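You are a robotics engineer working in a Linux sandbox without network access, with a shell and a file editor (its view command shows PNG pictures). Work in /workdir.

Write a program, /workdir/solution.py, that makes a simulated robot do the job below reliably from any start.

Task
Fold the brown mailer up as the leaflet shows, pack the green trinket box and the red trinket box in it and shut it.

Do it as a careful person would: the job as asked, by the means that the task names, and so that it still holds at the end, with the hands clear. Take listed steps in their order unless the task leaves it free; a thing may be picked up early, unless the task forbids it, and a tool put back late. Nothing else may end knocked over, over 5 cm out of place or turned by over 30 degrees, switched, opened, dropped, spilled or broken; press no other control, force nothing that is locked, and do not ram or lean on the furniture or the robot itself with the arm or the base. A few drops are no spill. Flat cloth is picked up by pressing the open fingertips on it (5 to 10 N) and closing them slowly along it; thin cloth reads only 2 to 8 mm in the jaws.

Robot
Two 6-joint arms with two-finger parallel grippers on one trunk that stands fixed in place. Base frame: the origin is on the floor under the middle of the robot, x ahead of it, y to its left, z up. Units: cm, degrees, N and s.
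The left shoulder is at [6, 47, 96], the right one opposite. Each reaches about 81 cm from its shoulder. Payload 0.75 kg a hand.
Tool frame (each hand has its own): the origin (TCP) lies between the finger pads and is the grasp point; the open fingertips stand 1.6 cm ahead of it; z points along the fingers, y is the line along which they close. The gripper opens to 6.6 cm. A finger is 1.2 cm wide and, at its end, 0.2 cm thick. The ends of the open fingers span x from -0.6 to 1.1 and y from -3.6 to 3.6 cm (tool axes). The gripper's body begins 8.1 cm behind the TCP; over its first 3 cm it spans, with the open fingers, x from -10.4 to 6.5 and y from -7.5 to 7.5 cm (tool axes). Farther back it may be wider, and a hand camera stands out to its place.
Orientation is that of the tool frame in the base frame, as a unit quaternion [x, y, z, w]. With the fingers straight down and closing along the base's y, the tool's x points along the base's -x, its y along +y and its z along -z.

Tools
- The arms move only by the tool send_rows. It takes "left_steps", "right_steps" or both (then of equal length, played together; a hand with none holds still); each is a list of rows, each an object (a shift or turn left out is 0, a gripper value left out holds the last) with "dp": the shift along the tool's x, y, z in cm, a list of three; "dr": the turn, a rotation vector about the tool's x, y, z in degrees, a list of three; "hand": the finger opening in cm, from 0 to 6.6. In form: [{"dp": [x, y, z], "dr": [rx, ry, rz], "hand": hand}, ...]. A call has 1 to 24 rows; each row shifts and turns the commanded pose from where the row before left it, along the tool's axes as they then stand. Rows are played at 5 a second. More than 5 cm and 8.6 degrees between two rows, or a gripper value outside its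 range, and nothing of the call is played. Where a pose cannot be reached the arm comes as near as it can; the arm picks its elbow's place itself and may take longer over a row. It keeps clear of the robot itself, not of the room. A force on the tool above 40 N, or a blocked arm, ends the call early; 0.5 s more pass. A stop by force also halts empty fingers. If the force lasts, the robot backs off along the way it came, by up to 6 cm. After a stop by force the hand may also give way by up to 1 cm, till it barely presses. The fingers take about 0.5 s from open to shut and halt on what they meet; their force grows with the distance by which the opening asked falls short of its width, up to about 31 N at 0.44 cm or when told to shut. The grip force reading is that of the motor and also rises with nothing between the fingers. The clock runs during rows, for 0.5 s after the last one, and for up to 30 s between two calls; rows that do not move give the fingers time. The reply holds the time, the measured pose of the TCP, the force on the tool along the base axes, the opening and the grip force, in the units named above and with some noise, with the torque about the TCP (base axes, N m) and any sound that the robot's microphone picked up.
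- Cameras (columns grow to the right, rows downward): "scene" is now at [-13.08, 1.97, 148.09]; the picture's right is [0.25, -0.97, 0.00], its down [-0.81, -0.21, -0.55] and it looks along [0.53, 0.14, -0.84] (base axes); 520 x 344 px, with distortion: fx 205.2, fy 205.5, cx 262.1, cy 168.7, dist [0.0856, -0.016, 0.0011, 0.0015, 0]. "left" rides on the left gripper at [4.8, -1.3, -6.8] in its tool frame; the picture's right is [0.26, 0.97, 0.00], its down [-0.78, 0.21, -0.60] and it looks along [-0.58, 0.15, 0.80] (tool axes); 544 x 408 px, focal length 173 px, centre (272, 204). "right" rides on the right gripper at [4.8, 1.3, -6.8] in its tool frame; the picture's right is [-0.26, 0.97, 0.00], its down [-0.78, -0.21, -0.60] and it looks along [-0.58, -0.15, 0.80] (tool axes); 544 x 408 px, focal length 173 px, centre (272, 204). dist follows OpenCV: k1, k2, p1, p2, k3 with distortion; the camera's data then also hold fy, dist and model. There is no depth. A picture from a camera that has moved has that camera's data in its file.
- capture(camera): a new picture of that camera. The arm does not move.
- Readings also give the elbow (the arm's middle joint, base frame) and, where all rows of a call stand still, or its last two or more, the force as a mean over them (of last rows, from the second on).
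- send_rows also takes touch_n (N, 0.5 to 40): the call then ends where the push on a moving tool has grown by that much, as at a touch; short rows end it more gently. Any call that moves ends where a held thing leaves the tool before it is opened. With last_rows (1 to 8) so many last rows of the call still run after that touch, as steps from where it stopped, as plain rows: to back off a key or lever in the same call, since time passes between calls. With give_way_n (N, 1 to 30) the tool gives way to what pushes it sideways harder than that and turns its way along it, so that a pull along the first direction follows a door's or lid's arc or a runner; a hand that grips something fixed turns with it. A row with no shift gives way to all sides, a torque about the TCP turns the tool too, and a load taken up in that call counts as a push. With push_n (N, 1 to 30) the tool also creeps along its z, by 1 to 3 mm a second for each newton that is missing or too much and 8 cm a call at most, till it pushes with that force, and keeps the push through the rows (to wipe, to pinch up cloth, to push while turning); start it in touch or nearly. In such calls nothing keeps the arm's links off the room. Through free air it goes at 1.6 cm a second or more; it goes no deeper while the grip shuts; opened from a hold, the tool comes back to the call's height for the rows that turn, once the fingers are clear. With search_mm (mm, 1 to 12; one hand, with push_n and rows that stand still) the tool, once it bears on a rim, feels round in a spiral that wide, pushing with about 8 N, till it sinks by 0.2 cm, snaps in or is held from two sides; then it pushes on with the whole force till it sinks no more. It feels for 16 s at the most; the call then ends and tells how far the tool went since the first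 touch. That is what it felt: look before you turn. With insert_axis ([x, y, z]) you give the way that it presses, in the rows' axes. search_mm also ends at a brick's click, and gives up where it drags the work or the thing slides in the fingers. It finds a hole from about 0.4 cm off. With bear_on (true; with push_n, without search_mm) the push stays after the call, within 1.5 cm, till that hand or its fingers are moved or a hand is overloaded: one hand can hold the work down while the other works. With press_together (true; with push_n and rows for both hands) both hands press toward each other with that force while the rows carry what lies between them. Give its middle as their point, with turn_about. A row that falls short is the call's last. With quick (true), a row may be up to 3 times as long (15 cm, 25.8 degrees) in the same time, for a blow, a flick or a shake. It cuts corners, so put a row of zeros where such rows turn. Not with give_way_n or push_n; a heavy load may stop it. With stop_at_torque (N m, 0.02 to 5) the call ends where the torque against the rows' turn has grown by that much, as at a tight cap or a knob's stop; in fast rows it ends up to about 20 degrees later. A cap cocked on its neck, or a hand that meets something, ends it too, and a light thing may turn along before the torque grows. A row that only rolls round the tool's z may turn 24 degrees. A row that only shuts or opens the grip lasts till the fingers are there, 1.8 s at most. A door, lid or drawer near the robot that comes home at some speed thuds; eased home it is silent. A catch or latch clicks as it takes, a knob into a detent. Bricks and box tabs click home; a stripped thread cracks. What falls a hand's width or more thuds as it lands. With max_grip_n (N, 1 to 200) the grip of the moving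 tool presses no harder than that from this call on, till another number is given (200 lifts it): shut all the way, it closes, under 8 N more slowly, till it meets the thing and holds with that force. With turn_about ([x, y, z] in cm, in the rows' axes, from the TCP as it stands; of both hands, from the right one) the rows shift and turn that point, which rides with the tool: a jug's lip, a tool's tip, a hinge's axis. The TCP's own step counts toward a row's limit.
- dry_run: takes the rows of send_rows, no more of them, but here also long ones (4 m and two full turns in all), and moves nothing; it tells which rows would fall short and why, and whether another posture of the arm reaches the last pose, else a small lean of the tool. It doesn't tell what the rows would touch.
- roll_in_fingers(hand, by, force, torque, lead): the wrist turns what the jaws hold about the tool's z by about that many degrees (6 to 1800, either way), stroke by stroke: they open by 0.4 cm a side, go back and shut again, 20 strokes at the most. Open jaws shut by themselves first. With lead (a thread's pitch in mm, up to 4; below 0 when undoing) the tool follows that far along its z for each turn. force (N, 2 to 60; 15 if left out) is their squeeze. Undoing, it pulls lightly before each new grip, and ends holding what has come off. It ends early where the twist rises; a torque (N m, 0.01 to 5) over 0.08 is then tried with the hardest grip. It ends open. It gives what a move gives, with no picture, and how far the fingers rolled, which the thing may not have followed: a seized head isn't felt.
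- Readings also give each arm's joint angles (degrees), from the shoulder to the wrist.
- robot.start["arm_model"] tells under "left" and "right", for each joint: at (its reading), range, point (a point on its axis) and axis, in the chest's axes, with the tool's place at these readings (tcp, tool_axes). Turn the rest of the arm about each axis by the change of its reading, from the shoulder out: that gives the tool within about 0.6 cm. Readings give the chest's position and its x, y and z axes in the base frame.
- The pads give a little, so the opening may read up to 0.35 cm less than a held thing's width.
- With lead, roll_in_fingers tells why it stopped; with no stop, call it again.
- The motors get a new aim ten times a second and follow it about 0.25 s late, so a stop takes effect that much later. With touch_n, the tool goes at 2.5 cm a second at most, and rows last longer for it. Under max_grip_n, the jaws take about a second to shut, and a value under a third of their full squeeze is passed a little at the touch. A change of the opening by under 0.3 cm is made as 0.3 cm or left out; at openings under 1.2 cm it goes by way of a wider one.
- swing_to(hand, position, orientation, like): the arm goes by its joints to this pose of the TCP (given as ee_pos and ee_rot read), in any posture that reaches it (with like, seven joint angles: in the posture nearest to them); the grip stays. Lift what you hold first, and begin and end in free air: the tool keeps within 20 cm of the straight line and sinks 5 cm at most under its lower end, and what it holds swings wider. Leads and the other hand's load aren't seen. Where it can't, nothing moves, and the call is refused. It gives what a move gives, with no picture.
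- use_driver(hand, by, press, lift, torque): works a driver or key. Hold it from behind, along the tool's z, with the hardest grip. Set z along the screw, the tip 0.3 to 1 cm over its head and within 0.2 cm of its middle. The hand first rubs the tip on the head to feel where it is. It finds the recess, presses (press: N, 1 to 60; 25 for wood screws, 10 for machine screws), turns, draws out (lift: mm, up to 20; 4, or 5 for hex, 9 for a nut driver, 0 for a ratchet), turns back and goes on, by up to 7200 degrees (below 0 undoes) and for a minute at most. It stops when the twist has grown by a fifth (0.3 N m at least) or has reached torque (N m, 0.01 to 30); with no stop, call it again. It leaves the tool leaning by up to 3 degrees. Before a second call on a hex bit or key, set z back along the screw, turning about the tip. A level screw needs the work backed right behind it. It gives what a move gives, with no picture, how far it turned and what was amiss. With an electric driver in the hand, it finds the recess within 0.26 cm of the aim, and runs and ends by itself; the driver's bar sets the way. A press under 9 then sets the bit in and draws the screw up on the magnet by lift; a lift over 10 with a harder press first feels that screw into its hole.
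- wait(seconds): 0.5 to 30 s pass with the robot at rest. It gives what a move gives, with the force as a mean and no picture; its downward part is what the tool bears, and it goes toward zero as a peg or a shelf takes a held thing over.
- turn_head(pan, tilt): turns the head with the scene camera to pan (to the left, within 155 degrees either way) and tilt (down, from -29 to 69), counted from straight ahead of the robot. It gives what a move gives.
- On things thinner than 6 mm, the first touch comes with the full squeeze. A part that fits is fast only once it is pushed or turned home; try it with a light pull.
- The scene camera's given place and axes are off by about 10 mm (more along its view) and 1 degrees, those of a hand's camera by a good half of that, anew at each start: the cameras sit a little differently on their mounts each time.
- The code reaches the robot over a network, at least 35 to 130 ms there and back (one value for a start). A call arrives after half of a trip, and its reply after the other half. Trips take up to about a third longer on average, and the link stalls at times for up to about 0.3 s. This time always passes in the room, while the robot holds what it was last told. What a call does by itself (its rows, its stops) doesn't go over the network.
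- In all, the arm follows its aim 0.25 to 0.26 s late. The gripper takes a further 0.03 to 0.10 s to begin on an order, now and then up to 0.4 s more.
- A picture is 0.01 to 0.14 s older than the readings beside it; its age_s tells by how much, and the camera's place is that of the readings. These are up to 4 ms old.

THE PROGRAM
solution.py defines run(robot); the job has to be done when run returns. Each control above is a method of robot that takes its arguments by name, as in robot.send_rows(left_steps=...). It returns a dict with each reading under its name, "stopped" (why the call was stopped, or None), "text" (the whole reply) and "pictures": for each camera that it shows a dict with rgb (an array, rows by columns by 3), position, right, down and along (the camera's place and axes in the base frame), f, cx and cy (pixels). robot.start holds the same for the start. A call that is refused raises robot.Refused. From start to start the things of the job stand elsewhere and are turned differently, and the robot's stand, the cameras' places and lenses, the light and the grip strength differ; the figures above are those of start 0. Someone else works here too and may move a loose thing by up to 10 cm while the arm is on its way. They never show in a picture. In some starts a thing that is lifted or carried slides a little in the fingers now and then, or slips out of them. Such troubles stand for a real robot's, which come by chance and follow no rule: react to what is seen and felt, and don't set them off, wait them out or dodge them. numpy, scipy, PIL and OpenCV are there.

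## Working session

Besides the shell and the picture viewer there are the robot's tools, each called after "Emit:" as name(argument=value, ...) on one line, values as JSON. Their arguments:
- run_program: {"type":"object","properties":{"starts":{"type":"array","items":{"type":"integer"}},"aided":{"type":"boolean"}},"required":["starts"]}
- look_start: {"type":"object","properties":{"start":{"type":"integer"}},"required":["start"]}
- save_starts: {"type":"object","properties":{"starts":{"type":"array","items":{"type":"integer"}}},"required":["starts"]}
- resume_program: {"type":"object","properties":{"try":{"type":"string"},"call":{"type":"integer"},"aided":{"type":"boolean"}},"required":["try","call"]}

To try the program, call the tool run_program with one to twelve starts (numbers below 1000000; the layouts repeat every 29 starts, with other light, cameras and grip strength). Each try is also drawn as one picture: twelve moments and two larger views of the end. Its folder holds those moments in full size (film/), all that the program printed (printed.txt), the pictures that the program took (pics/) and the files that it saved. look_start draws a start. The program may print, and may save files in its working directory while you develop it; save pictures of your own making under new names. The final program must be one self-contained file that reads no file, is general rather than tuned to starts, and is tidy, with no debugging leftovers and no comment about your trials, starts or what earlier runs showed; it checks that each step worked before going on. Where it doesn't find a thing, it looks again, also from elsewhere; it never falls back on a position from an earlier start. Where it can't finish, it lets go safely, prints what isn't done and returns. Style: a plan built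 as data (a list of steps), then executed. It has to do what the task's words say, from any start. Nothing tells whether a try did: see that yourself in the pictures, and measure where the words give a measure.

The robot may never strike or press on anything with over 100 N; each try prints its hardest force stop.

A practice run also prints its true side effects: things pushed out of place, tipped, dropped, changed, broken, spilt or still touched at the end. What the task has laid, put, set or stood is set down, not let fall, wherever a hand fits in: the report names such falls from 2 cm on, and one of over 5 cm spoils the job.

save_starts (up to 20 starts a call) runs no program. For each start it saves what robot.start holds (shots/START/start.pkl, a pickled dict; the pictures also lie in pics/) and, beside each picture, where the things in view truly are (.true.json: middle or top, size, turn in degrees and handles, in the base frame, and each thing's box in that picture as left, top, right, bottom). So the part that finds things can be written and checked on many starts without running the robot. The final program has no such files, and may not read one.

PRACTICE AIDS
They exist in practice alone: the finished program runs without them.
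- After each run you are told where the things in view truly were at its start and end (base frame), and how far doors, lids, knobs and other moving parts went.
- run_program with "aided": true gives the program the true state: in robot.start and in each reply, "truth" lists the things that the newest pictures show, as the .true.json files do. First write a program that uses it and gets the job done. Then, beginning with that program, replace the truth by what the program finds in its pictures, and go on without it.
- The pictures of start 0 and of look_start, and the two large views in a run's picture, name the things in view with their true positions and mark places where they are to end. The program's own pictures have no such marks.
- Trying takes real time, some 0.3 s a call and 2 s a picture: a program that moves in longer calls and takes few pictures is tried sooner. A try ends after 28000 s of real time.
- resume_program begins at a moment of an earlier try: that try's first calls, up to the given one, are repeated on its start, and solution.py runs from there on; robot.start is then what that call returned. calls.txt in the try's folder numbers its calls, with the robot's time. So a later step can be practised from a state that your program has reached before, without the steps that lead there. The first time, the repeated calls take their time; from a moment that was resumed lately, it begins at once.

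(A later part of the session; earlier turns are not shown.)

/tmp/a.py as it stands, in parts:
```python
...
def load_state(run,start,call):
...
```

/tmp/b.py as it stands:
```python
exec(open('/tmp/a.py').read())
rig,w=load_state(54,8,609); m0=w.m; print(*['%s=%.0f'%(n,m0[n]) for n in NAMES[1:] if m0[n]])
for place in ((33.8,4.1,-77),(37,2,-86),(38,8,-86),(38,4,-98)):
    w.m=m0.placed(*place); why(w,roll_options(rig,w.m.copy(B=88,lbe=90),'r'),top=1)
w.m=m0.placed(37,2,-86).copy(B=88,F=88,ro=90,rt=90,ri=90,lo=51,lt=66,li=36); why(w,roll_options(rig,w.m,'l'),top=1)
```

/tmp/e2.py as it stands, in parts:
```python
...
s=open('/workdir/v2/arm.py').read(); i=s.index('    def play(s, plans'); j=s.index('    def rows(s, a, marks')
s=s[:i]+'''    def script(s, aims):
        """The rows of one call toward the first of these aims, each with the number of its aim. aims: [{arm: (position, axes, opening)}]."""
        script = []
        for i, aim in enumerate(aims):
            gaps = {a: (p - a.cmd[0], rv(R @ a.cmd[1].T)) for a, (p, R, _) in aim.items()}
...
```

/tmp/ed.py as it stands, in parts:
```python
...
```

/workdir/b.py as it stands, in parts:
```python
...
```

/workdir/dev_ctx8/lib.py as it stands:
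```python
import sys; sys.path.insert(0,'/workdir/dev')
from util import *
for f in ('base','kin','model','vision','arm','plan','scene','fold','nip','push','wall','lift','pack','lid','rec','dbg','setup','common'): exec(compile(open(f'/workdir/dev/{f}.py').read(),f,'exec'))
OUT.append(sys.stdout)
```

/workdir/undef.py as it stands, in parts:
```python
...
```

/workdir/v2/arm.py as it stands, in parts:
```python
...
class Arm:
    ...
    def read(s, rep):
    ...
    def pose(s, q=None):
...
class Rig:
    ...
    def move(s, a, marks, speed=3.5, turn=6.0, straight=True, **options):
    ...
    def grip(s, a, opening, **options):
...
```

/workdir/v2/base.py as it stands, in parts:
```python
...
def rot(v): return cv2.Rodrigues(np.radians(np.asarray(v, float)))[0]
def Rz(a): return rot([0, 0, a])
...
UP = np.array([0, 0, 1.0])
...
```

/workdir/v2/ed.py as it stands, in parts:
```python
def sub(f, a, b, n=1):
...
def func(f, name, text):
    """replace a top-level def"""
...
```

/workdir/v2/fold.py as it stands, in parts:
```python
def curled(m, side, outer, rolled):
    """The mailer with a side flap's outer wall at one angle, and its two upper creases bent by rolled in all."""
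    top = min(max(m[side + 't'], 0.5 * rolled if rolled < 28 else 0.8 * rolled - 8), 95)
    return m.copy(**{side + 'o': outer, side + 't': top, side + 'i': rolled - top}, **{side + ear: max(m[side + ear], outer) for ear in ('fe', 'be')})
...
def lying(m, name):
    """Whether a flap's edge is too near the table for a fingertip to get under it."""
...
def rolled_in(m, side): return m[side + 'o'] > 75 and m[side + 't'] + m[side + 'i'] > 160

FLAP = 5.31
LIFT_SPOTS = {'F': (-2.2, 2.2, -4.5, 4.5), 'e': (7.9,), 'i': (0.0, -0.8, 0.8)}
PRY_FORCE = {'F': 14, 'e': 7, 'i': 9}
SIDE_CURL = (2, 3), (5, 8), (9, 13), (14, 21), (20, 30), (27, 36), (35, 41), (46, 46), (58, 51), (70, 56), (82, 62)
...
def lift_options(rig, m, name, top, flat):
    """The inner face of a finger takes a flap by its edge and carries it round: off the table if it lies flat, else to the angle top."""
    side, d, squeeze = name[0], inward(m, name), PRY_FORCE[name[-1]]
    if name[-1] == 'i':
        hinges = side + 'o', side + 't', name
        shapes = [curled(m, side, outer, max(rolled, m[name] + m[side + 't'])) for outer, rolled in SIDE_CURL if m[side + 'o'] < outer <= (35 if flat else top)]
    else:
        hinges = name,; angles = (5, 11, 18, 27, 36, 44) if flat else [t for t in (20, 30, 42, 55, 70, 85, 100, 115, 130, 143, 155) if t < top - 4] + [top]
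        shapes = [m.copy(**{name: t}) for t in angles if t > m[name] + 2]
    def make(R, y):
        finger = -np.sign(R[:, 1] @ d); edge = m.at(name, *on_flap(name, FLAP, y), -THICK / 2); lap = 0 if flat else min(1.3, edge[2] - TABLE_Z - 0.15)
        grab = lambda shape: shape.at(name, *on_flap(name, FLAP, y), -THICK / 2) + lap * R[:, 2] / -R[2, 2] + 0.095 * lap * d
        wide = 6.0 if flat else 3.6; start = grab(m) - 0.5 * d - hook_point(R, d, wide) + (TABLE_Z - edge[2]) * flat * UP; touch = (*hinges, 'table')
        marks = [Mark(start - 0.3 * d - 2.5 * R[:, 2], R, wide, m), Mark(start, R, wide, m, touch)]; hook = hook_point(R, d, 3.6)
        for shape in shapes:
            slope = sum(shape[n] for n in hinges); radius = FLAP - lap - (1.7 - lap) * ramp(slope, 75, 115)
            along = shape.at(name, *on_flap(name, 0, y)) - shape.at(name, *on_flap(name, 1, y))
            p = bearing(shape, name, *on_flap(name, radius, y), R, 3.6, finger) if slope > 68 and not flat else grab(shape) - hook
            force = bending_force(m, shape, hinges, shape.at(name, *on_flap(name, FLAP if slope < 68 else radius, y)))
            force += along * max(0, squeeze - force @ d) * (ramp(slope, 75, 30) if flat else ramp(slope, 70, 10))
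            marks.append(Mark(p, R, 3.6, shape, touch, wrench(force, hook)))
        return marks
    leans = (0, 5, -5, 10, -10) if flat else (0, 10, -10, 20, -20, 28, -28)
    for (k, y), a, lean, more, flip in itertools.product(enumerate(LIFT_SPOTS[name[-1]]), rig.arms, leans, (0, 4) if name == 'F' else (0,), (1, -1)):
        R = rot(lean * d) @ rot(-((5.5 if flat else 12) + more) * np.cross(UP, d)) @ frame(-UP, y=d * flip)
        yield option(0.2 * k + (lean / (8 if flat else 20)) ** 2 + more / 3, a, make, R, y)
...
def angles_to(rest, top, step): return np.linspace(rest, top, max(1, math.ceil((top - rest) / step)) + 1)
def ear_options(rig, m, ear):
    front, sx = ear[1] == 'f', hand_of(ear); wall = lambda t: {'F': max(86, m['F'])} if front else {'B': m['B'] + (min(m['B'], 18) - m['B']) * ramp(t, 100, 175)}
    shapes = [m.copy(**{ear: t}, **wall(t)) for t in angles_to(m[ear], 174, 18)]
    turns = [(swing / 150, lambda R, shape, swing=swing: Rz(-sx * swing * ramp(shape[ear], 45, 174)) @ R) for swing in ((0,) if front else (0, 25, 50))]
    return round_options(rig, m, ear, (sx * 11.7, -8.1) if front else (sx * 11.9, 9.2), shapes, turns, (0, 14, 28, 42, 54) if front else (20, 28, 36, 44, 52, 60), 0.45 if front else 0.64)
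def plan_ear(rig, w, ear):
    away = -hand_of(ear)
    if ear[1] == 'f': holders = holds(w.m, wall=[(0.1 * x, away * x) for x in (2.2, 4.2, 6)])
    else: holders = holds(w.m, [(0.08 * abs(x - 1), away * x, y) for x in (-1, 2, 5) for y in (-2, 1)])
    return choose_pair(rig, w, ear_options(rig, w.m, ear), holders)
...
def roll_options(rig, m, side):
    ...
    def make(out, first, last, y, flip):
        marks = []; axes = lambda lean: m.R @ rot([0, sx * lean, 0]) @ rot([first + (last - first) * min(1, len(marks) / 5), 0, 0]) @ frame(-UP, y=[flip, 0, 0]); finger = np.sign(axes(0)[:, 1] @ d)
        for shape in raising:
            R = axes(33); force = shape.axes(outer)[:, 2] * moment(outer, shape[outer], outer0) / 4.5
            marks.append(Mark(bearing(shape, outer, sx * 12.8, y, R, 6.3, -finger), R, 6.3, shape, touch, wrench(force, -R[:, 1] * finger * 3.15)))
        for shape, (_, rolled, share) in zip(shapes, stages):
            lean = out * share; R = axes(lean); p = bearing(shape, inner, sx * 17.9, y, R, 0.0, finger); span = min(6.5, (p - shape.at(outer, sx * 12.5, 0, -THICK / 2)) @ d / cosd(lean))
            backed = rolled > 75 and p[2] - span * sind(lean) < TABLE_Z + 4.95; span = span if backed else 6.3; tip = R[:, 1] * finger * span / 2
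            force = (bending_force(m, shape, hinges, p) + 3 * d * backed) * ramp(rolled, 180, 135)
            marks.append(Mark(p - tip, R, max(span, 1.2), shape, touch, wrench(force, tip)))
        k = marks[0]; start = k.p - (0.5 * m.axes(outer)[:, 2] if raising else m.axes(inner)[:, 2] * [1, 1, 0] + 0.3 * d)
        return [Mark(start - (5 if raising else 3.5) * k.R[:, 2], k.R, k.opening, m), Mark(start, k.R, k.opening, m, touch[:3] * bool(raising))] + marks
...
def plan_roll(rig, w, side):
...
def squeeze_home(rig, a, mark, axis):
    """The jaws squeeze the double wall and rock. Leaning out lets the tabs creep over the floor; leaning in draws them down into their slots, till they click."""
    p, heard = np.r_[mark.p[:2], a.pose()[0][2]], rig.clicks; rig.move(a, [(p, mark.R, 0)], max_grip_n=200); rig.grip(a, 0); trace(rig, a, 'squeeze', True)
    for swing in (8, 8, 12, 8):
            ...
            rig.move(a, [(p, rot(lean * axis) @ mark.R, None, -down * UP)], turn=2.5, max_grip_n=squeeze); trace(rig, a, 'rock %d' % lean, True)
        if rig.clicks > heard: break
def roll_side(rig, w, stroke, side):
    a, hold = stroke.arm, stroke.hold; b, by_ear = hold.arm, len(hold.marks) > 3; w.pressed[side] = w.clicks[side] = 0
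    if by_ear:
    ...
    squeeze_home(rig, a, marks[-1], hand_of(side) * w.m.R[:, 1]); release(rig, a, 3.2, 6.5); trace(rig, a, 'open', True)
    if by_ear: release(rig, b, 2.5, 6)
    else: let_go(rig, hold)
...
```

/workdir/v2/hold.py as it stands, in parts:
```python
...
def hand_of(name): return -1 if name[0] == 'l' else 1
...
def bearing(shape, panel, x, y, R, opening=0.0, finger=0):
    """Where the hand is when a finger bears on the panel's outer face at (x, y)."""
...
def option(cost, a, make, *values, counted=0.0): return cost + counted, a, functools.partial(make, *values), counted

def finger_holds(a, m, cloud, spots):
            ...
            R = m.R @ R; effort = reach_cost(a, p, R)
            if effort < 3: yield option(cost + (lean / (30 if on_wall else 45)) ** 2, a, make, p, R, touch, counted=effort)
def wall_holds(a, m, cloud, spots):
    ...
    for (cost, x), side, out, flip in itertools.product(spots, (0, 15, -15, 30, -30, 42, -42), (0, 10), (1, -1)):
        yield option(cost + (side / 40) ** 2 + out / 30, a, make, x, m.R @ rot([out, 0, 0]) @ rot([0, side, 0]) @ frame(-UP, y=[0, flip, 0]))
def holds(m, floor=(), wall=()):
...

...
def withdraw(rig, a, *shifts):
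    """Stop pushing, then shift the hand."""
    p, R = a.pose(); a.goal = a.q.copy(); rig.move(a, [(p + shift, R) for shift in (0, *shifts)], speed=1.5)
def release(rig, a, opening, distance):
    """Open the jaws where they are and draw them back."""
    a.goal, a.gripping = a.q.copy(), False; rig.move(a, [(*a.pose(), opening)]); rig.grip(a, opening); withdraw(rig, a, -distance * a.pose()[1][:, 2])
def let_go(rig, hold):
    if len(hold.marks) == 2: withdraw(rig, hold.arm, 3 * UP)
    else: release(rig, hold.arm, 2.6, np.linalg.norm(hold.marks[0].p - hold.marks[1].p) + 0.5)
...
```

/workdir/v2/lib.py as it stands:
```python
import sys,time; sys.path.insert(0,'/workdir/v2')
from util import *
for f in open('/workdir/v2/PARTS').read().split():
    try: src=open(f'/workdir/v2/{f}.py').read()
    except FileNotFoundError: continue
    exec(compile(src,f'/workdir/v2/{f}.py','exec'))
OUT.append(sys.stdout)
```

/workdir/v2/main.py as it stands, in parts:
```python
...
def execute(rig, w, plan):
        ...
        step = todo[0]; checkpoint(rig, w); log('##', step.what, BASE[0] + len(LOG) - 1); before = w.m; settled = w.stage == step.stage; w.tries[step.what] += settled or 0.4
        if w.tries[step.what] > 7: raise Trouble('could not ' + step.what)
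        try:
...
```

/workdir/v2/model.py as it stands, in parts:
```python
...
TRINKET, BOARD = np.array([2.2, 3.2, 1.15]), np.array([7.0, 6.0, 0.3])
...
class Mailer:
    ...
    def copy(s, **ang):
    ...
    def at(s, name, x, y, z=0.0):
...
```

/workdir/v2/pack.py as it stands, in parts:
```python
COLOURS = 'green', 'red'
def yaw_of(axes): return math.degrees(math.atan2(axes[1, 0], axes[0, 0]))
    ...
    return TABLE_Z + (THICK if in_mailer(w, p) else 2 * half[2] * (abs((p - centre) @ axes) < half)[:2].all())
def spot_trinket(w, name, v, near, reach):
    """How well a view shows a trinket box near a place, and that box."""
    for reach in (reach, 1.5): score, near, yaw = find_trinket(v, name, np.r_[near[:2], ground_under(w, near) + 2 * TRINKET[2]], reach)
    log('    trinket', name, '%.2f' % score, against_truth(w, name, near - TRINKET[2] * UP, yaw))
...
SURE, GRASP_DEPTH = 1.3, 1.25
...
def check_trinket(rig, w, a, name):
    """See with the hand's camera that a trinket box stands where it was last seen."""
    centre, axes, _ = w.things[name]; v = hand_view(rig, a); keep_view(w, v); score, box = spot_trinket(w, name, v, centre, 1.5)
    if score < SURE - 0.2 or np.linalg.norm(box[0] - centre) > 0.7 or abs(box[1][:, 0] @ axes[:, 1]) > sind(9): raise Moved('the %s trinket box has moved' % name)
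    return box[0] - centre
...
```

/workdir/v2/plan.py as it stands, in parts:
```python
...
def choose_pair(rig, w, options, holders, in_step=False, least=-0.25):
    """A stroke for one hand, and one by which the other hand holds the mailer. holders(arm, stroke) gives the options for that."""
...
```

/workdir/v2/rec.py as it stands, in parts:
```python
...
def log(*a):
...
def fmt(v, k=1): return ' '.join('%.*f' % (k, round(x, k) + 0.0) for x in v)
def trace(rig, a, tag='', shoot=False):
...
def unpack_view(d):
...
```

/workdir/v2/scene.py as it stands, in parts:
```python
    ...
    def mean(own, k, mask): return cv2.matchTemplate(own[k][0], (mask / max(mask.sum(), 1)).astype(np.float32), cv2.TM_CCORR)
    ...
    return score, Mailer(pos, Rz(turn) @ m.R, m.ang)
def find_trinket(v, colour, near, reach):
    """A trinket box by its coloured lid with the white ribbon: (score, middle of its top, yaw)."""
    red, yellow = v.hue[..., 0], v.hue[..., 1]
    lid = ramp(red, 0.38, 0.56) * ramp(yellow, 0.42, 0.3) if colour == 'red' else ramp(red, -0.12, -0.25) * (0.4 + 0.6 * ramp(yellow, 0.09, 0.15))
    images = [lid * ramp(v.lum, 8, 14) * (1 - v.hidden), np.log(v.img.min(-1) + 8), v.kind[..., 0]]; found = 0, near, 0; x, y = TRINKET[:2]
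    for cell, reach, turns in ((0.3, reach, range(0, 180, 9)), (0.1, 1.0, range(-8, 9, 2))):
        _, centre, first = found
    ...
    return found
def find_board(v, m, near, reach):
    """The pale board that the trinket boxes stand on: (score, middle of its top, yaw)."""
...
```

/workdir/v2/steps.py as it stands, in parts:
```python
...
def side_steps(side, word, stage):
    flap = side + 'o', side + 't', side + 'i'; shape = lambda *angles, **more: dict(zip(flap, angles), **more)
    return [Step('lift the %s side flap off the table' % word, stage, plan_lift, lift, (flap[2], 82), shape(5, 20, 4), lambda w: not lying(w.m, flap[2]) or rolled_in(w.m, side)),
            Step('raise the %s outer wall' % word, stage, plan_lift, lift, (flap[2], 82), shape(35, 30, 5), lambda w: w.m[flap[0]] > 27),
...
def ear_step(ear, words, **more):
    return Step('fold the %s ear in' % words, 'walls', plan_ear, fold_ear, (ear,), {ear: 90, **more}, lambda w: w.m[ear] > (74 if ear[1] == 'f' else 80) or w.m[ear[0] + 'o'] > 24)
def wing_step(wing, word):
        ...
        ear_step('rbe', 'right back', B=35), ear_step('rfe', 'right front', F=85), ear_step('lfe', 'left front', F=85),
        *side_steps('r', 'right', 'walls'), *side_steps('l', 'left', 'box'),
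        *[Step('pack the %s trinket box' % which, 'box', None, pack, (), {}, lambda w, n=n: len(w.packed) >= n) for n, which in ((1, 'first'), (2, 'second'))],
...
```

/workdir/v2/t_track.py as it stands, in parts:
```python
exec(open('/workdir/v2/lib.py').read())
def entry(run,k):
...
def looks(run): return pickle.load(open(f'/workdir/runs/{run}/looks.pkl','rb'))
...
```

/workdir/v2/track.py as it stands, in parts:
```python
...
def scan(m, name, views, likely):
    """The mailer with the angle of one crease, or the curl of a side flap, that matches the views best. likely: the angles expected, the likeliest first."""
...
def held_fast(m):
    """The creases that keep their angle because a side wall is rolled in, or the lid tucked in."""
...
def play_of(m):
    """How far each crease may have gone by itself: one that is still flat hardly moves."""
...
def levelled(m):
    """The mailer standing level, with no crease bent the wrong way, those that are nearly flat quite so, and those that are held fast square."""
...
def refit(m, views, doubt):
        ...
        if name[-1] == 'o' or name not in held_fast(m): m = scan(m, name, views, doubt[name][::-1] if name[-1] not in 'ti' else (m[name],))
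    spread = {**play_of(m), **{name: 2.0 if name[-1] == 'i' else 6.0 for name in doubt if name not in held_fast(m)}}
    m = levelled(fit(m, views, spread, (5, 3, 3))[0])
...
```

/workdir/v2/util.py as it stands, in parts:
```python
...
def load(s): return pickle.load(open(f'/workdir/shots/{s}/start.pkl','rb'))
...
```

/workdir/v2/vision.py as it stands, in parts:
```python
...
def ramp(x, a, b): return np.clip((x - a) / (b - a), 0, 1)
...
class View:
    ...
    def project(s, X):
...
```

```bash
cd /workdir; cat > /tmp/p.py <<'E'
exec(open('/workdir/v2/ed.py').read())
func('hold','release','''
def release(rig, a, opening, distance):
    """Stop pushing, open the jaws where they are and draw them back."""
    a.goal, a.gripping = a.q.copy(), False; rig.move(a, [a.pose()]); rig.grip(a, opening); withdraw(rig, a, -distance * a.pose()[1][:, 2])
''')
sub('hold',"(lean / (30 if on_wall else 45)) ** 2","(lean / (30 if on_wall else 34)) ** 2")
sub('hold',"option(cost + (side / 40) ** 2 + out / 30,","option(cost + (side / 33) ** 2 + out / 30,")
sub('fold',"top = min(max(m[side + 't'], 0.5 * rolled if rolled < 28 else 0.8 * rolled - 8), 95)","top = min(max(m[side + 't'], rolled / 2, rolled - 12), 95)")
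sub('fold',"PRY_FORCE = {'F': 14, 'e': 7, 'i': 9}","PRY_FORCE = {'F': 17, 'e': 7, 'i': 11}")
sub('fold',"LIFT_SPOTS = {'F': (-2.2, 2.2, -4.5, 4.5),","LIFT_SPOTS = {'F': (-2.1, 2.1, -4.5, 4.5),")
sub('fold',"enumerate(LIFT_SPOTS[name[-1]]), rig.arms","enumerate(LIFT_SPOTS[name[-1]][:2 if flat else 4]), rig.arms")
func('fold','plan_lift','''
def far_wall_holds(m, side):
    """Holds on the finished wall opposite to a side, or on the floor near it."""
    away = -hand_of(side); return holds(m, [(0.1 * abs(y), away * 7.9, y) for y in (0, -2)] + [(0.3, away * x, -0.5) for x in (0, 3)])
def plan_lift(rig, w, name, top):
    m, away, flat = w.m, -hand_of(name), lying(w.m, name)
    if name == 'F': holders = holds(m, [(0.1 * y, 0, y) for y in (1.5, 4)] if flat else [(0.2 * abs(x), x, 1.5) for x in (-6.5, -4, -2, 0, 2, 4, 6.5)])
    elif name[-1] == 'e': holders = holds(m, [(0.05 * x + 0.1 * (8 - y), away * x, y) for x in (1, 4, 6.5) for y in (8, 4)])
    elif rolled_in(m, 'lr'[away > 0]): holders = far_wall_holds(m, name)
    else: holders = holds(m, [(0.1 * (x + 3), away * x, y) for x in (-1, 1, 3) for y in (-1.5, 0.5)], [(0.6 + 0.1 * x, away * x) for x in (2.2, 4)])
    return choose_pair(rig, w, lift_options(rig, m, name, top, flat), holders)
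''')
sub('fold',"""    front, sx = ear[1] == 'f', hand_of(ear); wall = lambda t: {'F': max(86, m['F'])} if front else {'B': m['B'] + (min(m['B'], 18) - m['B']) * ramp(t, 100, 175)}
    shapes = [m.copy(**{ear: t}, **wall(t)) for t in angles_to(m[ear], 174, 18)]""",
"""    front, sx, fast = ear[1] == 'f', hand_of(ear), bool(held_fast(m)); wall = lambda t: {'F': max(86, m['F'])} if front else {'B': m['B'] + (min(m['B'], 18) - m['B']) * ramp(t, 100, 175) * (not fast)}
    shapes = [m.copy(**{ear: t}, **wall(t)) for t in angles_to(m[ear], 158 if fast and not front else 174, 18)]""")
sub('fold',"    else: holders = holds(w.m, [(0.08 * abs(x - 1)","    elif held_fast(w.m): holders = far_wall_holds(w.m, ear)\n    else: holders = holds(w.m, [(0.08 * abs(x - 1)")
sub('fold',"p = bearing(shape, inner, sx * 17.9, y, R, 0.0, finger)","p = bearing(shape, inner, sx * (16.6 + 1.1 * ramp(rolled, 116, 180)), y, R, 0.0, finger)")
sub('fold',"""        if rig.clicks > heard: break
""","""        rig.move(a, [(p, rot(lean * axis) @ mark.R)])
        if rig.clicks > heard: break
def turn_ear_in(rig, b, m, ear):
    \"\"\"Turn a held ear a little past square, so that it comes to rest clear of the outer wall.\"\"\"
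    (p, R), crease, turn = b.pose(), m.at(ear, hand_of(ear) * 8.0, 8.0), Rz(-hand_of(ear) * 14); b.goal = b.q.copy()
    rig.move(b, [(p, R, None, -4 * UP), (crease + turn @ (p - crease), turn @ R, None, -4 * UP)], turn=4); trace(rig, b, 'turn', True)
""")
sub('fold',"    if by_ear: release(rig, b, 2.5, 6)","    if by_ear: turn_ear_in(rig, b, w.m, 'lr'[side == 'l'] + 'be'); release(rig, b, 2.5, 6)")
sub('steps',"*side_steps('r', 'right', 'walls'), *side_steps","*side_steps('r', 'right', 'walls'), ear_step('lbe', 'left back'), *side_steps")
sub('steps',"w.m[ear] > (74 if ear[1] == 'f' else 80)","w.m[ear] > (74 if ear[1] == 'f' else 79)")
sub('main',"> 7: raise","> 9: raise")
sub('track',"    spread = {**play_of(m)","""    for ear in ('lfe', 'lbe', 'rfe', 'rbe'):
        if m[ear] > 55 and ear not in (*doubt, *held_fast(m)): m = scan(m, ear, views, (m[ear],))
    spread = {**play_of(m)""")
sub('scene',"def find_trinket(v, colour, near, reach):","def find_trinket(v, colour, near, reach, yaws=range(0, 180, 9)):")
sub('scene',"((0.3, reach, range(0, 180, 9)),","((0.3, reach, yaws),")
sub('pack',"def spot_trinket(w, name, v, near, reach):","def spot_trinket(w, name, v, near, reach, **options):")
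sub('pack',"+ 2 * TRINKET[2]], reach)","+ 2 * TRINKET[2]], reach, **options)")
sub('pack',"spot_trinket(w, name, v, centre, 1.5)","spot_trinket(w, name, v, centre, 1.5, yaws=yaw_of(axes) + np.array([-6, 0, 6]))")
E
python3 /tmp/p.py; cat > /tmp/q.py <<'E'
exec(open('/workdir/v2/lib.py').read())
import inspect
src=open('/workdir/v2/scene.py').read(); i=src.index('def find_trinket'); j=src.index('def find_board')
exec(src[i:j].replace('find_trinket','ft2').replace("np.log(v.img.min(-1) + 8)","0.5 * np.log(v.img.min(-1) + 8) + 0.7 * np.log((v.img.min(-1) + 4) / (v.img.max(-1) + 4))"))
exec(src[i:j].replace('find_trinket','ft3').replace("np.log(v.img.min(-1) + 8)","1.4*np.log((v.img.min(-1) + 4) / (v.img.max(-1) + 4))"))
for run in sys.argv[1:]:
  Ls=pickle.load(open('/workdir/runs/%s/looks.pkl'%run,'rb')); out=[]
  for e in Ls:
    if e['kind']!='trinket': continue
    v=unpack_view(e['views'][0])
    for name in COLOURS:
        if name not in e['things'] or name+' trinket box' not in e['truth']: continue
        c,A,_=e['things'][name]; t=e['truth'][name+' trinket box']
        u=v.project(c[None])[0]
        if np.linalg.norm(c-t['centre'])>2.5 or not(40<u[0]<500 and 30<u[1]<260) or np.linalg.norm(c-v.eye)>30: continue
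        r=[f(v,name,c+TRINKET[2]*UP,3) for f in (find_trinket,ft2,ft3)]
        out.append([[x[0],abs((x[2]-t['yaw'])%90-45)] for x in r])
  o=np.array(out); o[...,1]=45-o[...,1]
  print(run,len(o),'score min',o[...,0].min(0),'mean',o[...,0].mean(0),'bad yaw',(o[...,1]>8).sum(0))
E
(python3 /tmp/q.py 056_start7 056_start5 056_start10 056_start15 > /tmp/o1 & python3 /tmp/q.py 056_start19 056_start21 056_start27 056_start12 > /tmp/o2; wait); cat /tmp/o1 /tmp/o2
```

```text
056_start7 29 score min [0.98 1.21 1.02] mean [1.73 1.77 1.77] bad yaw [3 0 0]
056_start5 15 score min [1.38 1.34 0.98] mean [1.74 1.73 1.69] bad yaw [0 0 0]
056_start10 16 score min [0.96 0.71 0.59] mean [1.72 1.69 1.62] bad yaw [1 1 2]
056_start15 17 score min [1.08 0.94 0.98] mean [1.76 1.75 1.74] bad yaw [0 0 1]
056_start19 15 score min [1.33 1.33 1.06] mean [1.69 1.7  1.66] bad yaw [0 0 1]
056_start21 17 score min [0.91 0.96 0.73] mean [1.64 1.62 1.59] bad yaw [1 0 0]
056_start27 17 score min [1.2  1.2  0.92] mean [1.73 1.74 1.72] bad yaw [0 0 0]
056_start12 8 score min [1.57 1.56 1.57] mean [1.74 1.74 1.73] bad yaw [0 0 0]
```

```bash
cd /workdir; cat > /tmp/p.py <<'E'
exec(open('/workdir/v2/ed.py').read())
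sub('scene',"np.log(v.img.min(-1) + 8)","0.5 * np.log(least + 8) + 0.7 * np.log((least + 4) / (v.img.max(-1) + 4))")
sub('scene',"    red, yellow = v.hue[..., 0], v.hue[..., 1]\n    lid =","    red, yellow, least = v.hue[..., 0], v.hue[..., 1], v.img.min(-1)\n    lid =")
sub('pack',"score < SURE - 0.2 or","score < 0.95 or")
E
python3 /tmp/p.py; cat /tmp/a.py | head -30; cat v2/shift.py; cat > /tmp/q.py <<'E'
exec(open('/tmp/a.py').read())
def show(f):
    t=time.time()
    try: s=f(); print('%.1fs'%(time.time()-t),s.arm.h,'cost %.1f'%s.cost,fmt(s.marks[2].R[:,2]@w.m.R),fmt(s.marks[-1].R[:,2]@w.m.R), fmt((s.hold.marks[-1].p-w.m.pos)@w.m.R) if s.hold else '')
    except Trouble as e: print('%.1fs'%(time.time()-t),e)
for st,c in ((12,747),(12,770),(10,618),(15,610)):
    rig,w=load_state('056',st,c); w.m['lbe']=70; show(lambda: plan_ear(rig,w,'lbe'))
for st,c in ((2,511),(2,571),(10,555),(10,682),(15,547),(21,462),(7,546),(5,753)):
    rig,w=load_state('056',st,c); w.m=levelled(w.m); show(lambda: plan_roll(rig,w,'l' if c>650 else 'r'))
for st,c in ((1,108),(27,101),(5,0),(2,99)):
    if c: rig,w=load_state('056',st,c); show(lambda: plan_lift(rig,w,'F',160))
E
python3 /tmp/q.py
```

```text
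exec(open('/workdir/v2/lib.py').read())
def load_state(run,start,call):
    S=pickle.load(open('/workdir/runs/%03d_start%s/states.pkl'%(run,start),'rb')); arms,head,d,last=pickle.loads(S[call])
    class Robot: start=load(4)
    rig=Rig(Robot); w=World(None); w.__dict__.update(d); w.m=Mailer(*d['m']); WORLD[:]=[w]
    for a,x in zip(rig.arms,arms): a.__dict__.update(x); a.q=a.goal.copy()
    return rig,w

def clearance(w, m):
    """How far the mailer is from the other things, and its floor from hanging over the table's edge."""
    X = cloud_of(m)[0]; point, normal = w.edge; floor = rectangle(m.pos, m.yaw, 8.3, 5.6)
    gaps = [box_gap((X - centre) @ axes, half).min() for name, (centre, axes, half) in w.things.items() if name != 'platform' and name not in w.packed]
    return min(((floor - point) @ normal).min() + 1.5, *gaps)
def slide_path(w, goal):
    """Places from the mailer's own to the goal (x, y, yaw) that are clear of other things, or None."""
    m = w.m; start = np.r_[m.pos[:2], m.yaw]; first = clearance(w, m)
    for bulge in sorted(itertools.product((0, -3, 3, -6), (0, -3, 3, 6), (0, -15, 15)), key=lambda b: np.linalg.norm(b * np.array([1, 1, 0.25]))):
        length = np.linalg.norm((abs(goal - start) + 2 * np.abs(bulge)) * [1, 1, 0.25]); steps = np.linspace(0, 1, math.ceil(length / 2.2) + 1)
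        path = [m.placed(*(start + (goal - start) * t + 4 * t * (1 - t) * np.array(bulge))) for t in steps]
        if all(clearance(w, place) > min(0.9, first - 0.3 + t * length / 8) for place, t in zip(path[1:], steps[1:])): return path
    return None

DRAG_SPOTS = {'left': ((-5, 0), (-5, 8.3), (-11, 0), (0, 15), (-5, -8.3), (-5, 18)), 'right': ((6, -3), (11, 0), (10.5, -8.2), (16.5, -2), (5, -8.5), (6, 8.3))}
def drag_options(a, path):
    def make(spot, R, share):
        marks = [Mark(place.at('floor', *spot, THICK / 2 - lowest(R, 0)), R, 0, place, (*NAMES, 'table')) for place in path]
        return [Mark(marks[0].p + 3 * UP, R, 0, path[0])] + marks
    for spot, (lean, R) in itertools.product(DRAG_SPOTS[a.h], attitudes((0, 14, 28, 40), 90)):
        effort = max(reach_cost(a, place.at('floor', *spot), R) for place in (path[0], path[-1]))
        if effort < 3: yield option((lean / 35) ** 2 + 0.05 * max(0, 12 - math.hypot(*spot)), a, make, spot, R, 0, counted=effort)
def drag(rig, w, path):
    """A fingertip of each hand presses on the flat blank and slides it."""
    stroke = choose_pair(rig, w, drag_options(rig.right, path), lambda a, stroke: drag_options(a, path), in_step=True); describe(w, stroke); pair = stroke, stroke.hold; force, level = 8.0, {}
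    for own in pair:
        a, k = own.arm, own.marks[1]; (begin if own is stroke else approach)(rig, w, own)
        rig.move(a, [(k.p + 0.7 * UP, k.R)], speed=1.0); rig.move(a, [(k.p, k.R, None, -5 * UP)], speed=0.4); bear_down(rig, a, force); level[a] = a.pose()[0][2] + 0.05
    for i in range(2, len(stroke.marks)):
        plans = {}
        for own in pair:
            a, k = own.arm, own.marks[i]; a.planted = False; step = k.p - own.marks[i - 1].p
            plans[a] = rig.rows(a, [(np.r_[k.p[:2], min(a.pose()[0][2], level[a])], k.R, None, force * (0.5 * step / max(np.linalg.norm(step), 0.5) - UP))], 0.7)
        n = max(map(len, plans.values())); rig.play({a: stretched(rows, n) for a, rows in plans.items()}); trace(rig, rig.left, 'drag'); trace(rig, rig.right, 'drag', True)
    for own in pair: withdraw(rig, own.arm, 4 * UP)
def carry(rig, w, path):
    """One hand takes the mailer by its front wall and slides it."""
    def make(x, side, flip):
        marks = [Mark(place.at('F', x, -9.0), place.axes('F') @ rot([0, 0, side]) @ frame([0, 1, 0], y=[0, 0, flip]), 3.0, place, ('F',)) for place in path]
        first, last = marks[0], marks[-1]
        return [Mark(first.p - 4.5 * first.R[:, 2], first.R, 3.0, path[0]), *marks, Mark(last.p - 4.5 * last.R[:, 2], last.R, 3.0, path[-1])]
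    spots = (-2.4, 2.4) if any(rolled_in(w.m, side) for side in 'lr') else (-2.4, 2.4, -5, 5)
    stroke = choose(w, [option(abs(x) / 10 + (side / 30) ** 2, a, make, x, side, flip) for a, x, side, flip in itertools.product(rig.arms, spots, (0, 20, -20, 35, -35), (1, -1))])
    a, marks = stroke.arm, stroke.marks; describe(w, stroke); begin(rig, w, stroke); take(rig, a, marks[1]); trace(rig, a, 'grip')
    rig.move(a, [(k.p + 0.15 * UP, k.R) for k in marks[2:-1]], speed=1.2, turn=3); rig.move(a, [(marks[-2].p, marks[-2].R)]); rig.settle(a, 0.2, 2); trace(rig, a, 'carried', True); release(rig, a, 3.0, 5)
def slide(rig, w, path):
    """Slide the mailer along the path, as far as the hands get in one go."""
    for part in (path, path[:len(path) // 2 + 1], path[:3]):
        with contextlib.suppress(NoRoom):
            (carry if w.m['F'] > 55 else drag)(rig, w, part); w.m = part[-1]; return
    raise Trouble('the mailer cannot be slid')

HOMES = {'blank': (40, 10, -75), 'walls': (36.5, 2, -86), 'box': (37, 2, -86)}
PLACES = np.array(list(itertools.product(np.arange(28.5, 45, 1.5), np.arange(-2.5, 23, 1.5), np.arange(-104, -34, 6))))
def remoteness(place, other): return np.linalg.norm((np.asarray(place) - other) * [1.2, 1, 0.2], axis=-1)
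def shapes_before(m, steps):
    """The mailer's shape as each of the steps will find it."""
    return list(itertools.accumulate(steps[:-1], lambda shape, step: shape.copy(**step.result), initial=m))
def hardship(rig, w, steps, m):
    """How hard the steps are with the mailer lying so: the worst cost, and much more for each one from the first that can't be done."""
    worst = 0.0
    for i, (step, shape) in enumerate(zip(steps, shapes_before(m, steps))):
        try: worst = max(worst, step.plan(rig, w.having(shape), *step.subject).cost) if step.plan else worst
        except NoRoom: return worst + 20 * (len(steps) - i)
    return worst
def better_place(rig, w, steps):
    """The way to a place where the hands can do these steps, or None if the mailer may as well stay."""
    lowest_shape = w.m.copy(B=17) if 17 < w.m['B'] < 60 else w.m; here = np.r_[w.m.pos[:2], w.m.yaw]
    best, path, tried = hardship(rig, w, steps, w.m) - 0.5 + 10 * (clearance(w, lowest_shape) < 0.3), None, [here]; log('  here %.1f' % best)
    for place in PLACES[np.argsort(remoteness(PLACES, HOMES[steps[0].stage]) + 0.1 * remoteness(PLACES, here))]:
        if best < 4.2 + 0.35 * len(tried) or len(tried) > 12: break
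        if remoteness(tried, place).min() < 2.2 or clearance(w, lowest_shape.placed(*place)) < 1.2: continue
        way = slide_path(w, place); tried.append(place); cost = hardship(rig, w, steps, way[-1]) if way else np.inf; log('  place', fmt(place), '%.1f' % cost)
        if cost < best: best, path = cost, way
    return pathTraceback (most recent call last):
  File "/tmp/q.py", line 7, in <module>
    rig,w=load_state('056',st,c); w.m['lbe']=70; show(lambda: plan_ear(rig,w,'lbe'))
          ~~~~~~~~~~^^^^^^^^^^^^
  File "<string>", line 3, in load_state
TypeError: %d format: a real number is required, not str
```

```bash
cd /workdir; sed -i "s/load_state('056'/load_state(56/" /tmp/q.py; python3 /tmp/q.py
```

```text
6.3s left cost 1.8 0.4 0.5 -0.7 0.4 0.5 -0.7 7.9 -2.0 5.8
7.1s left cost 2.2 0.7 0.4 -0.5 0.7 0.4 -0.5 7.9 -2.0 5.7
6.7s left cost 2.2 0.2 0.4 -0.9 0.2 0.4 -0.9 7.9 -2.0 5.7
7.3s left cost 2.0 0.2 0.6 -0.8 0.2 0.6 -0.8 7.9 -2.0 5.7
1.2s right cost 3.5 -0.3 0.2 -0.9 -0.1 0.4 -0.9 -8.4 2.5 2.2
0.8s right cost 4.4 -0.5 0.2 -0.8 -0.1 0.4 -0.9 -8.4 2.5 2.2
1.1s right cost 2.2 -0.3 0.0 -0.9 -0.1 0.0 -1.0 -8.4 2.5 2.2
0.9s left cost 1.5 0.3 -0.1 -0.9 0.1 0.1 -1.0 7.9 -2.0 5.7
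1.0s right cost 5.9 -0.3 0.2 -0.9 -0.1 0.4 -0.9 -8.4 2.5 2.2
1.4s right cost 5.3 -0.3 0.2 -0.9 -0.1 0.2 -1.0 -8.4 2.5 2.2
1.1s right cost 4.3 -0.3 0.1 -0.9 -0.1 0.1 -1.0 -8.4 2.5 2.2
1.0s left cost 1.3 0.3 -0.1 -0.9 0.1 0.1 -1.0 7.9 -2.0 5.7
1.1s right cost 4.8 -0.2 0.2 -1.0 -0.2 0.2 -1.0 0.0 4.0 0.4
1.3s right cost 2.9 0.0 0.2 -1.0 0.0 0.2 -1.0 0.0 4.0 0.3
0.8s right cost 2.9 0.0 0.2 -1.0 0.0 0.2 -1.0 0.0 4.0 0.3
```

```bash
cd /workdir && python3 b.py 56/2:511 56/2:571 56/12:747 steps=2 && cd /tmp && python3 /workdir/undef.py
```

```text
resume 056_start2 at call 511
resume 056_start2 at call 571
resume 056_start12 at call 747
unused ['PLATFORM', 'run', 'sys', 'unpack_view', 'overlay', 'why']
```

Emit:
resume_program(try="056_start2", call=511, aided=true)

```text
start 2: the program ran to its end; ended at 1028 s after 128 calls; force stops 0; side effects: parcel board was pushed out of place; picture: runs/058_start2/film.png
truly, at the start (base frame, cm): brown mailer middle [30.1, 9.9, 74.1], turned -62.0 degrees; green trinket box middle [62.0, -6.5, 75.7], turned 151.0 degrees; brown mailer inside top [30.5, 10.1, 74.3], turned -62.0 degrees; red trinket box middle [55.5, -2.9, 75.7], turned 151.0 degrees; brown mailer right inner wall middle [38.0, -5.1, 74.1], turned to 0.0 degrees (shut 90.0, open 0.0); brown mailer right wall top middle [36.7, -2.5, 74.1], turned to 0.0 degrees (shut 90.0, open 0.0); brown mailer right front ear middle [27.8, -3.2, 74.1], turned to -0.0 degrees (shut 90.0, open 0.0); brown mailer right outer wall middle [35.3, 0.1, 74.1], turned to -0.0 degrees (shut 90.0, open 0.0); brown mailer left back ear middle [32.5, 22.9, 74.1], turned to 0.0 degrees (shut 90.0, open 0.0); brown mailer back wall middle [37.5, 13.7, 74.1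], turned to -0.0 degrees (shut 90.0, open 0.0); brown mailer left lid wing middle [40.6, 25.7, 74.1], turned to 0.0 degrees (shut 90.0, open 0.0); brown mailer lid middle [44.7, 17.5, 74.1], turned to -0.0 degrees (shut 90.0, open 0.0); brown mailer left outer wall middle [25.0, 19.6, 74.1], turned to -0.0 degrees (shut 90.0, open 0.0); brown mailer left wall top middle [23.6, 22.3, 74.1], turned to 0.0 degrees (shut 90.0, open 0.0); brown mailer right back ear middle [42.2, 4.4, 74.1], turned to 0.0 degrees (shut 90.0, open 0.0); brown mailer tuck flap middle [51.6, 21.1, 74.1], turned to -0.0 degrees (shut 90.0, open 0.0)
truly, at the end (base frame, cm): brown mailer middle [35.9, 6.6, 74.1], turned -70.0 degrees; green trinket box middle [56.0, -20.1, 75.7], turned 168.0 degrees; brown mailer inside top [36.2, 6.7, 74.3], turned -70.0 degrees; red trinket box middle [48.7, -18.8, 75.7], turned 168.0 degrees; brown mailer right inner wall middle [39.0, -2.2, 80.0], turned to 68.6 degrees (shut 90.0, open 0.0); brown mailer right wall top middle [39.9, -4.4, 78.6], turned to 37.6 degrees (shut 90.0, open 0.0); brown mailer right lid wing middle [51.2, 2.4, 82.2], turned to 0.1 degrees (shut 90.0, open 0.0); brown mailer left lid wing middle [44.9, 19.6, 82.2], turned to 0.0 degrees (shut 90.0, open 0.0); brown mailer right back ear middle [43.8, 0.9, 77.7], turned to 89.4 degrees (shut 90.0, open 0.0); brown mailer left back ear middle [38.3, 16.0, 77.7], turned to 89.3 degrees (shut 90.0, open 0.0); brown mailer left front ear middle [29.7, 12.9, 77.1], turned to 88.8 degrees (shut 90.0, open 0.0); brown mailer right front ear middle [35.2, -2.3, 77.0], turned to 86.6 degrees (shut 90.0, open 0.0); brown mailer right outer wall middle [39.3, -2.8, 76.2], turned to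 50.8 degrees (shut 90.0, open 0.0); brown mailer lid middle [48.0, 11.0, 82.2], turned to 0.1 degrees (shut 90.0, open 0.0); brown mailer tuck flap middle [52.9, 12.7, 87.9], turned to 0.0 degrees (shut 90.0, open 0.0); brown mailer left outer wall middle [32.1, 16.9, 74.2], turned to 0.5 degrees (shut 90.0, open 0.0)
truly, parts that move: brown mailer right inner wall turns from 90 (shut) to 0 (open) degrees: 0 at the start, 0 to 118.6 on the way, 68.6 at the end; brown mailer right wall top turns from 90 (shut) to 0 (open) degrees: 0 at the start, 0 to 74.5 on the way, 37.6 at the end; brown mailer right front ear turns from 90 (shut) to 0 (open) degrees: -0 at the start, -28.5 to 170.9 on the way, 86.6 at the end; brown mailer right outer wall turns from 90 (shut) to 0 (open) degrees: -0 at the start, -0 to 91.5 on the way, 50.8 at the end; brown mailer left back ear turns from 90 (shut) to 0 (open) degrees: 0 at the start, 0 to 172 on the way, 89.3 at the end; brown mailer back wall turns from 90 (shut) to 0 (open) degrees: -0 at the start, -0 to 92.5 on the way, 47.8 at the end; brown mailer left lid wing turns from 90 (shut) to 0 (open) degrees: 0 at the start, 0 to 0.1 on the way, 0 at the end; brown mailer lid turns from 90 (shut) to 0 (open) degrees: -0 at the start, -0.7 to 0.3 on the way, 0.1 at the end
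```

```bash
cd /workdir; cut -c1-150 runs/058_start2/out.txt | tail -n +9
```

```text
    f x[0 -3 -5] l527 [-8.6 2.1 1.5] e[-1 -4 -4] F[4 5 18] o0.2 g32 B=92 lbe=87 |38.0 7.2 -71
    hold l531 [-8.8 2.0 1.8] e[-2 -3 -2] F[0 -1 1] o0.2 g33 B=87 |37.9 7.4 -70
    glance lfe=89 | fit 0.2 -0.1 0.5 [59, 187, 170] ri+4 
  plan right cost 3.3 gap 0.30 z[-0.4 0.2 -0.9] x[-0.1 -1.0 -0.2] 
    f x[0 0 0] r541 [18.7 -1.6 3.4] e[2 -1 -2] F[2 -6 1] o6.3 g0  |38.0 7.3 -70 t1
    f x[-1 1 0] r542 [15.5 -1.6 5.5] e[1 -1 -1] F[0 -1 -3] o6.3 g0 lbe=88 ro=50 rt=32 |37.9 7.3 -71 t1
    f x[-1 1 1] r543 [11.2 -1.6 6.8] e[-3 -1 2] F[3 -4 1] o6.3 g0 ro=76 rt=37 |37.6 7.5 -72 t1
    f x[-1 1 0] r544 [9.4 -1.6 6.1] e[0 -1 1] F[4 -4 4] o6.3 g1 rfe=88 ri=8 ro=85 rt=52 |37.6 7.5 -72
    f x[-1 2 -1] r545 [8.3 -1.3 5.2] e[1 2 1] F[2 0 5] o6.3 g0 rfe=97 ri=14 ro=90 rt=64
    f x[-1 2 -1] r546 [6.8 -1.6 5.2] e[0 -1 1] F[5 -2 5] o3.5 g1 rbe=94 rfe=102 ri=16 rt=74 |37.6 7.3 -73 t1
    f x[-1 2 -1] r547 [6.6 -1.5 4.9] e[-2 0 4] F[6 -4 9] o3.5 g1 B=85 lbe=90 rbe=107 ri=21 rt=73 |37.5 7.4 -72
    f x[-2 3 -3] r548 [6.8 -1.4 4.4] e[0 1 4] F[8 -5 12] o2.6 g9 rbe=105 rfe=97 ri=78 rt=48
    f x[-2 3 -4] r549 [6.8 -2.2 2.5] e[-1 -7 -9] F[2 -3 4] o3.0 g1 F=80 rbe=91 rfe=89 ri=82 ro=88 rt=66 |37.3 7.3 -73
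    f x[-2 4 -1] r550 [7.0 -2.1 2.1] e[-2 -6 -6] F[3 -4 3] o2.6 g1 ri=93 rt=64
    squeeze r552 [8.1 -1.8 2.0] e[1 -3 -2] F[4 -6 3] o0.9 g33 F=82 lbe=88 ri=112 ro=90 rt=67 |37.5 7.0 -71
    rock 8 r553 [7.9 -1.7 2.0] e[0 -2 -2] F[-5 4 -2] o1.4 g4 rt=62
    rock 8 r554 [8.1 -1.7 1.9] e[1 -2 -2] F[-4 4 -2] o1.2 g33 rt=64 |37.6 7.0 -71 t1
    rock -3 r555 [8.3 -1.8 1.9] e[3 -3 -3] F[5 -5 14] o0.8 g34 rt=67 |37.5 6.8 -71 t1
    rock 8 r557 [8.0 -1.6 1.8] e[0 -1 -3] F[-4 3 -3] o1.3 g4 rt=63 |37.6 7.0 -71
    rock 8 r558 [8.1 -1.6 1.8] e[1 -1 -3] F[-5 6 -2] o1.2 g33  |37.6 6.9 -71 t1
    rock -3 r559 [8.4 -1.8 1.8] e[4 -3 -4] F[3 -4 14] o0.8 g33 rt=68
    rock 12 r561 [8.0 -1.8 1.9] e[0 -3 -2] F[-5 5 -3] o1.6 g5 rt=60
    rock 12 r562 [8.1 -1.8 1.9] e[1 -3 -2] F[-5 4 -3] o1.5 g33 
    rock -3 r563 [8.4 -1.9 1.8] e[4 -4 -4] F[5 -5 14] o0.8 g22 ri=114 rt=66 |37.4 6.7 -71 t1
    rock 8 r565 [8.2 -1.7 1.8] e[2 -2 -4] F[-3 4 -3] o1.3 g4 rt=61 |37.5 6.9 -71 t1
    rock 8 r566 [8.3 -1.8 1.8] e[3 -3 -4] F[-2 2 -1] o1.2 g33 rt=63 |37.5 6.7 -71 t1
    rock -3 r567 [8.5 -1.9 1.7] e[5 -4 -5] F[4 -5 13] o0.8 g33 rt=66
    open r571 [8.4 -4.3 7.6] e[1 -1 -2] F[-4 4 -2] o3.2 g0 B=83 rbe=89 rfe=87 ri=68 ro=51 rt=39 |37.3 6.7 -72 t1
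    turn l572 [-7.0 1.8 2.0] e[-3 -1 -2] F[-5 -1 3] o0.2 g33 lbe=102 |37.4 6.9 -71
  => B=46 F=80 lbe=89 lfe=89 rbe=89 rfe=87 ri=67 ro=51 rt=38 |37.2 6.8 -71 | fit 0.0 -0.1 0.3 [170, 170, 227] F+3 lfe+14 rfe+9 rbe+4 ro-4 rt+27 ri-33 
## roll the right inner wall over the ears 581
  plan right cost 5.1 gap 0.64 z[-0.5 0.2 -0.8] x[-0.1 -1.0 -0.2] hold [-8.4 2.5 2.2] z[0.0 0.3 -1.0]
    grip l587 [-8.2 4.7 3.6] e[0 0 -1] F[4 1 2] o0.2 g33  |37.2 7.0 -71
    f x[0 0 0] l588 [-8.3 4.6 3.7] e[1 0 0] F[4 3 -2] o0.2 g33 
    f x[0 0 0] l589 [-8.5 4.1 3.5] e[-1 1 1] F[4 4 1] o0.2 g33 B=53 |37.0 7.2 -70
    f x[0 0 0] l590 [-8.5 3.7 3.3] e[0 3 3] F[3 3 5] o0.2 g33 B=60
    f x[0 0 -2] l591 [-8.4 2.8 2.6] e[0 0 1] F[-1 1 12] o0.2 g33 B=75
    f x[0 0 -2] l592 [-8.5 2.2 1.4] e[-1 -3 -4] F[4 2 20] o0.2 g33 B=92
    hold l595 [-8.9 2.1 1.7] e[-3 -3 -2] F[0 -1 -1] o0.2 g33 B=87 lbe=87 |37.0 7.4 -69
    glance  | fit 0.1 0.0 0.3 [57, 119, 181] lfe+14 rbe+4 WRONG
  plan right cost 2.7 gap 0.36 z[-0.5 0.2 -0.8] x[-0.1 -1.0 -0.2] 
    f x[0 0 0] r601 [9.3 -1.7 4.6] e[4 -2 -3] F[2 -4 1] o6.3 g0 ri=73 ro=53 rt=41
    f x[-1 1 0] r602 [7.4 -1.5 6.0] e[-3 0 2] F[-2 6 -3] o6.3 g1 ri=68 ro=69 rt=39
    f x[0 1 0] r603 [6.4 -1.6 6.3] e[-3 -1 1] F[-1 5 -3] o6.3 g0 lbe=88 ro=82 |36.9 7.4 -70
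    f x[0 1 0] r604 [5.7 -1.7 6.4] e[-2 -2 1] F[0 5 -2] o6.3 g1 rfe=90 ro=90
    f x[0 2 -1] r605 [6.1 -2.2 4.5] e[-7 -7 1] F[5 -5 3] o3.5 g1 lbe=94 rbe=91 ri=71 rt=40 |36.3 7.8 -75
    f x[0 3 -2] r606 [6.4 -2.2 3.9] e[-4 -7 -1] F[5 -5 2] o3.0 g1 ri=83 rt=48 |36.1 7.6 -74
    f x[0 5 -2] r607 [6.7 -2.0 3.1] e[-3 -5 -2] F[4 -4 2] o3.0 g0 rfe=89 ri=91 ro=87 rt=52 |36.0 7.3 -74
    f x[0 5 -1] r608 [7.4 -1.7 2.5] e[1 -2 -3] F[3 -3 2] o2.5 g0 lbe=91 ri=100 ro=89 rt=56 |36.1 7.0 -73
    squeeze r610 [8.3 -1.7 2.4] e[3 -2 -1] F[3 -3 0] o0.8 g33 lbe=89 ri=118 ro=90 rt=61 |36.1 6.6 -71
    rock 8 r611 [8.1 -1.6 2.4] e[1 -1 -1] F[-4 4 -2] o1.3 g4 ri=117 rt=58 |36.2 6.7 -72
    rock 8 r612 [8.1 -1.6 2.4] e[1 -1 -1] F[-3 2 -1] o1.2 g33  |36.2 6.7 -72 t1
    rock -3 r613 [8.4 -1.7 2.3] e[4 -2 -2] F[4 -4 14] o0.8 g33 rt=62 |36.1 6.5 -71 t1
    rock 8 r615 [8.1 -1.7 2.3] e[1 -2 -2] F[-4 5 -2] o1.3 g6 rt=59 |36.1 6.7 -72 t1
    rock 8 r616 [8.2 -1.7 2.3] e[2 -2 -2] F[-4 4 -2] o1.2 g33 
    rock -3 r617 [8.4 -1.8 2.2] e[4 -3 -3] F[5 -6 13] o0.8 g33 rt=64 |36.0 6.4 -71 t1
    rock 12 r619 [8.1 -1.7 2.3] e[1 -2 -2] F[-4 5 -2] o1.5 g4 ri=114 rt=58 |36.1 6.6 -71 t1
    rock 12 r620 [8.2 -1.7 2.3] e[2 -2 -2] F[-3 3 -2] o1.4 g33 
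    rock -3 r621 [8.5 -1.8 2.2] e[5 -3 -3] F[4 -4 13] o0.8 g25 ri=116 rt=64 |36.0 6.4 -71 t1
    rock 8 r623 [8.2 -1.7 2.3] e[2 -2 -2] F[-4 4 -1] o1.3 g4 rt=60 |36.1 6.6 -71 t1
    rock 8 r624 [8.3 -1.8 2.2] e[3 -3 -3] F[-3 3 -4] o1.2 g33 
    rock -3 r625 [8.5 -1.8 2.1] e[5 -3 -4] F[4 -4 12] o0.8 g33 rt=64 |36.0 6.4 -71 t1
    open r629 [8.7 -4.6 8.1] e[1 -2 -1] F[-3 5 -1] o3.2 g0 B=84 rfe=87 ri=70 ro=52 rt=39 |36.1 6.4 -71 t2
    turn l630 [-7.0 1.4 1.8] e[-5 -4 -3] F[-5 -1 3] o0.2 g33 lbe=101 |36.0 6.6 -70
  => B=48 F=80 lbe=89 lfe=89 rbe=89 rfe=87 ri=69 ro=51 rt=38 |35.9 6.6 -70 | fit 0.0 0.0 0.1 [162, 166, 241] F+3 lfe+13 lbe-3 rfe+9 rbe+5 ro-5 rt+31 r
END calls 128 real 813 s cpu 20 s
```

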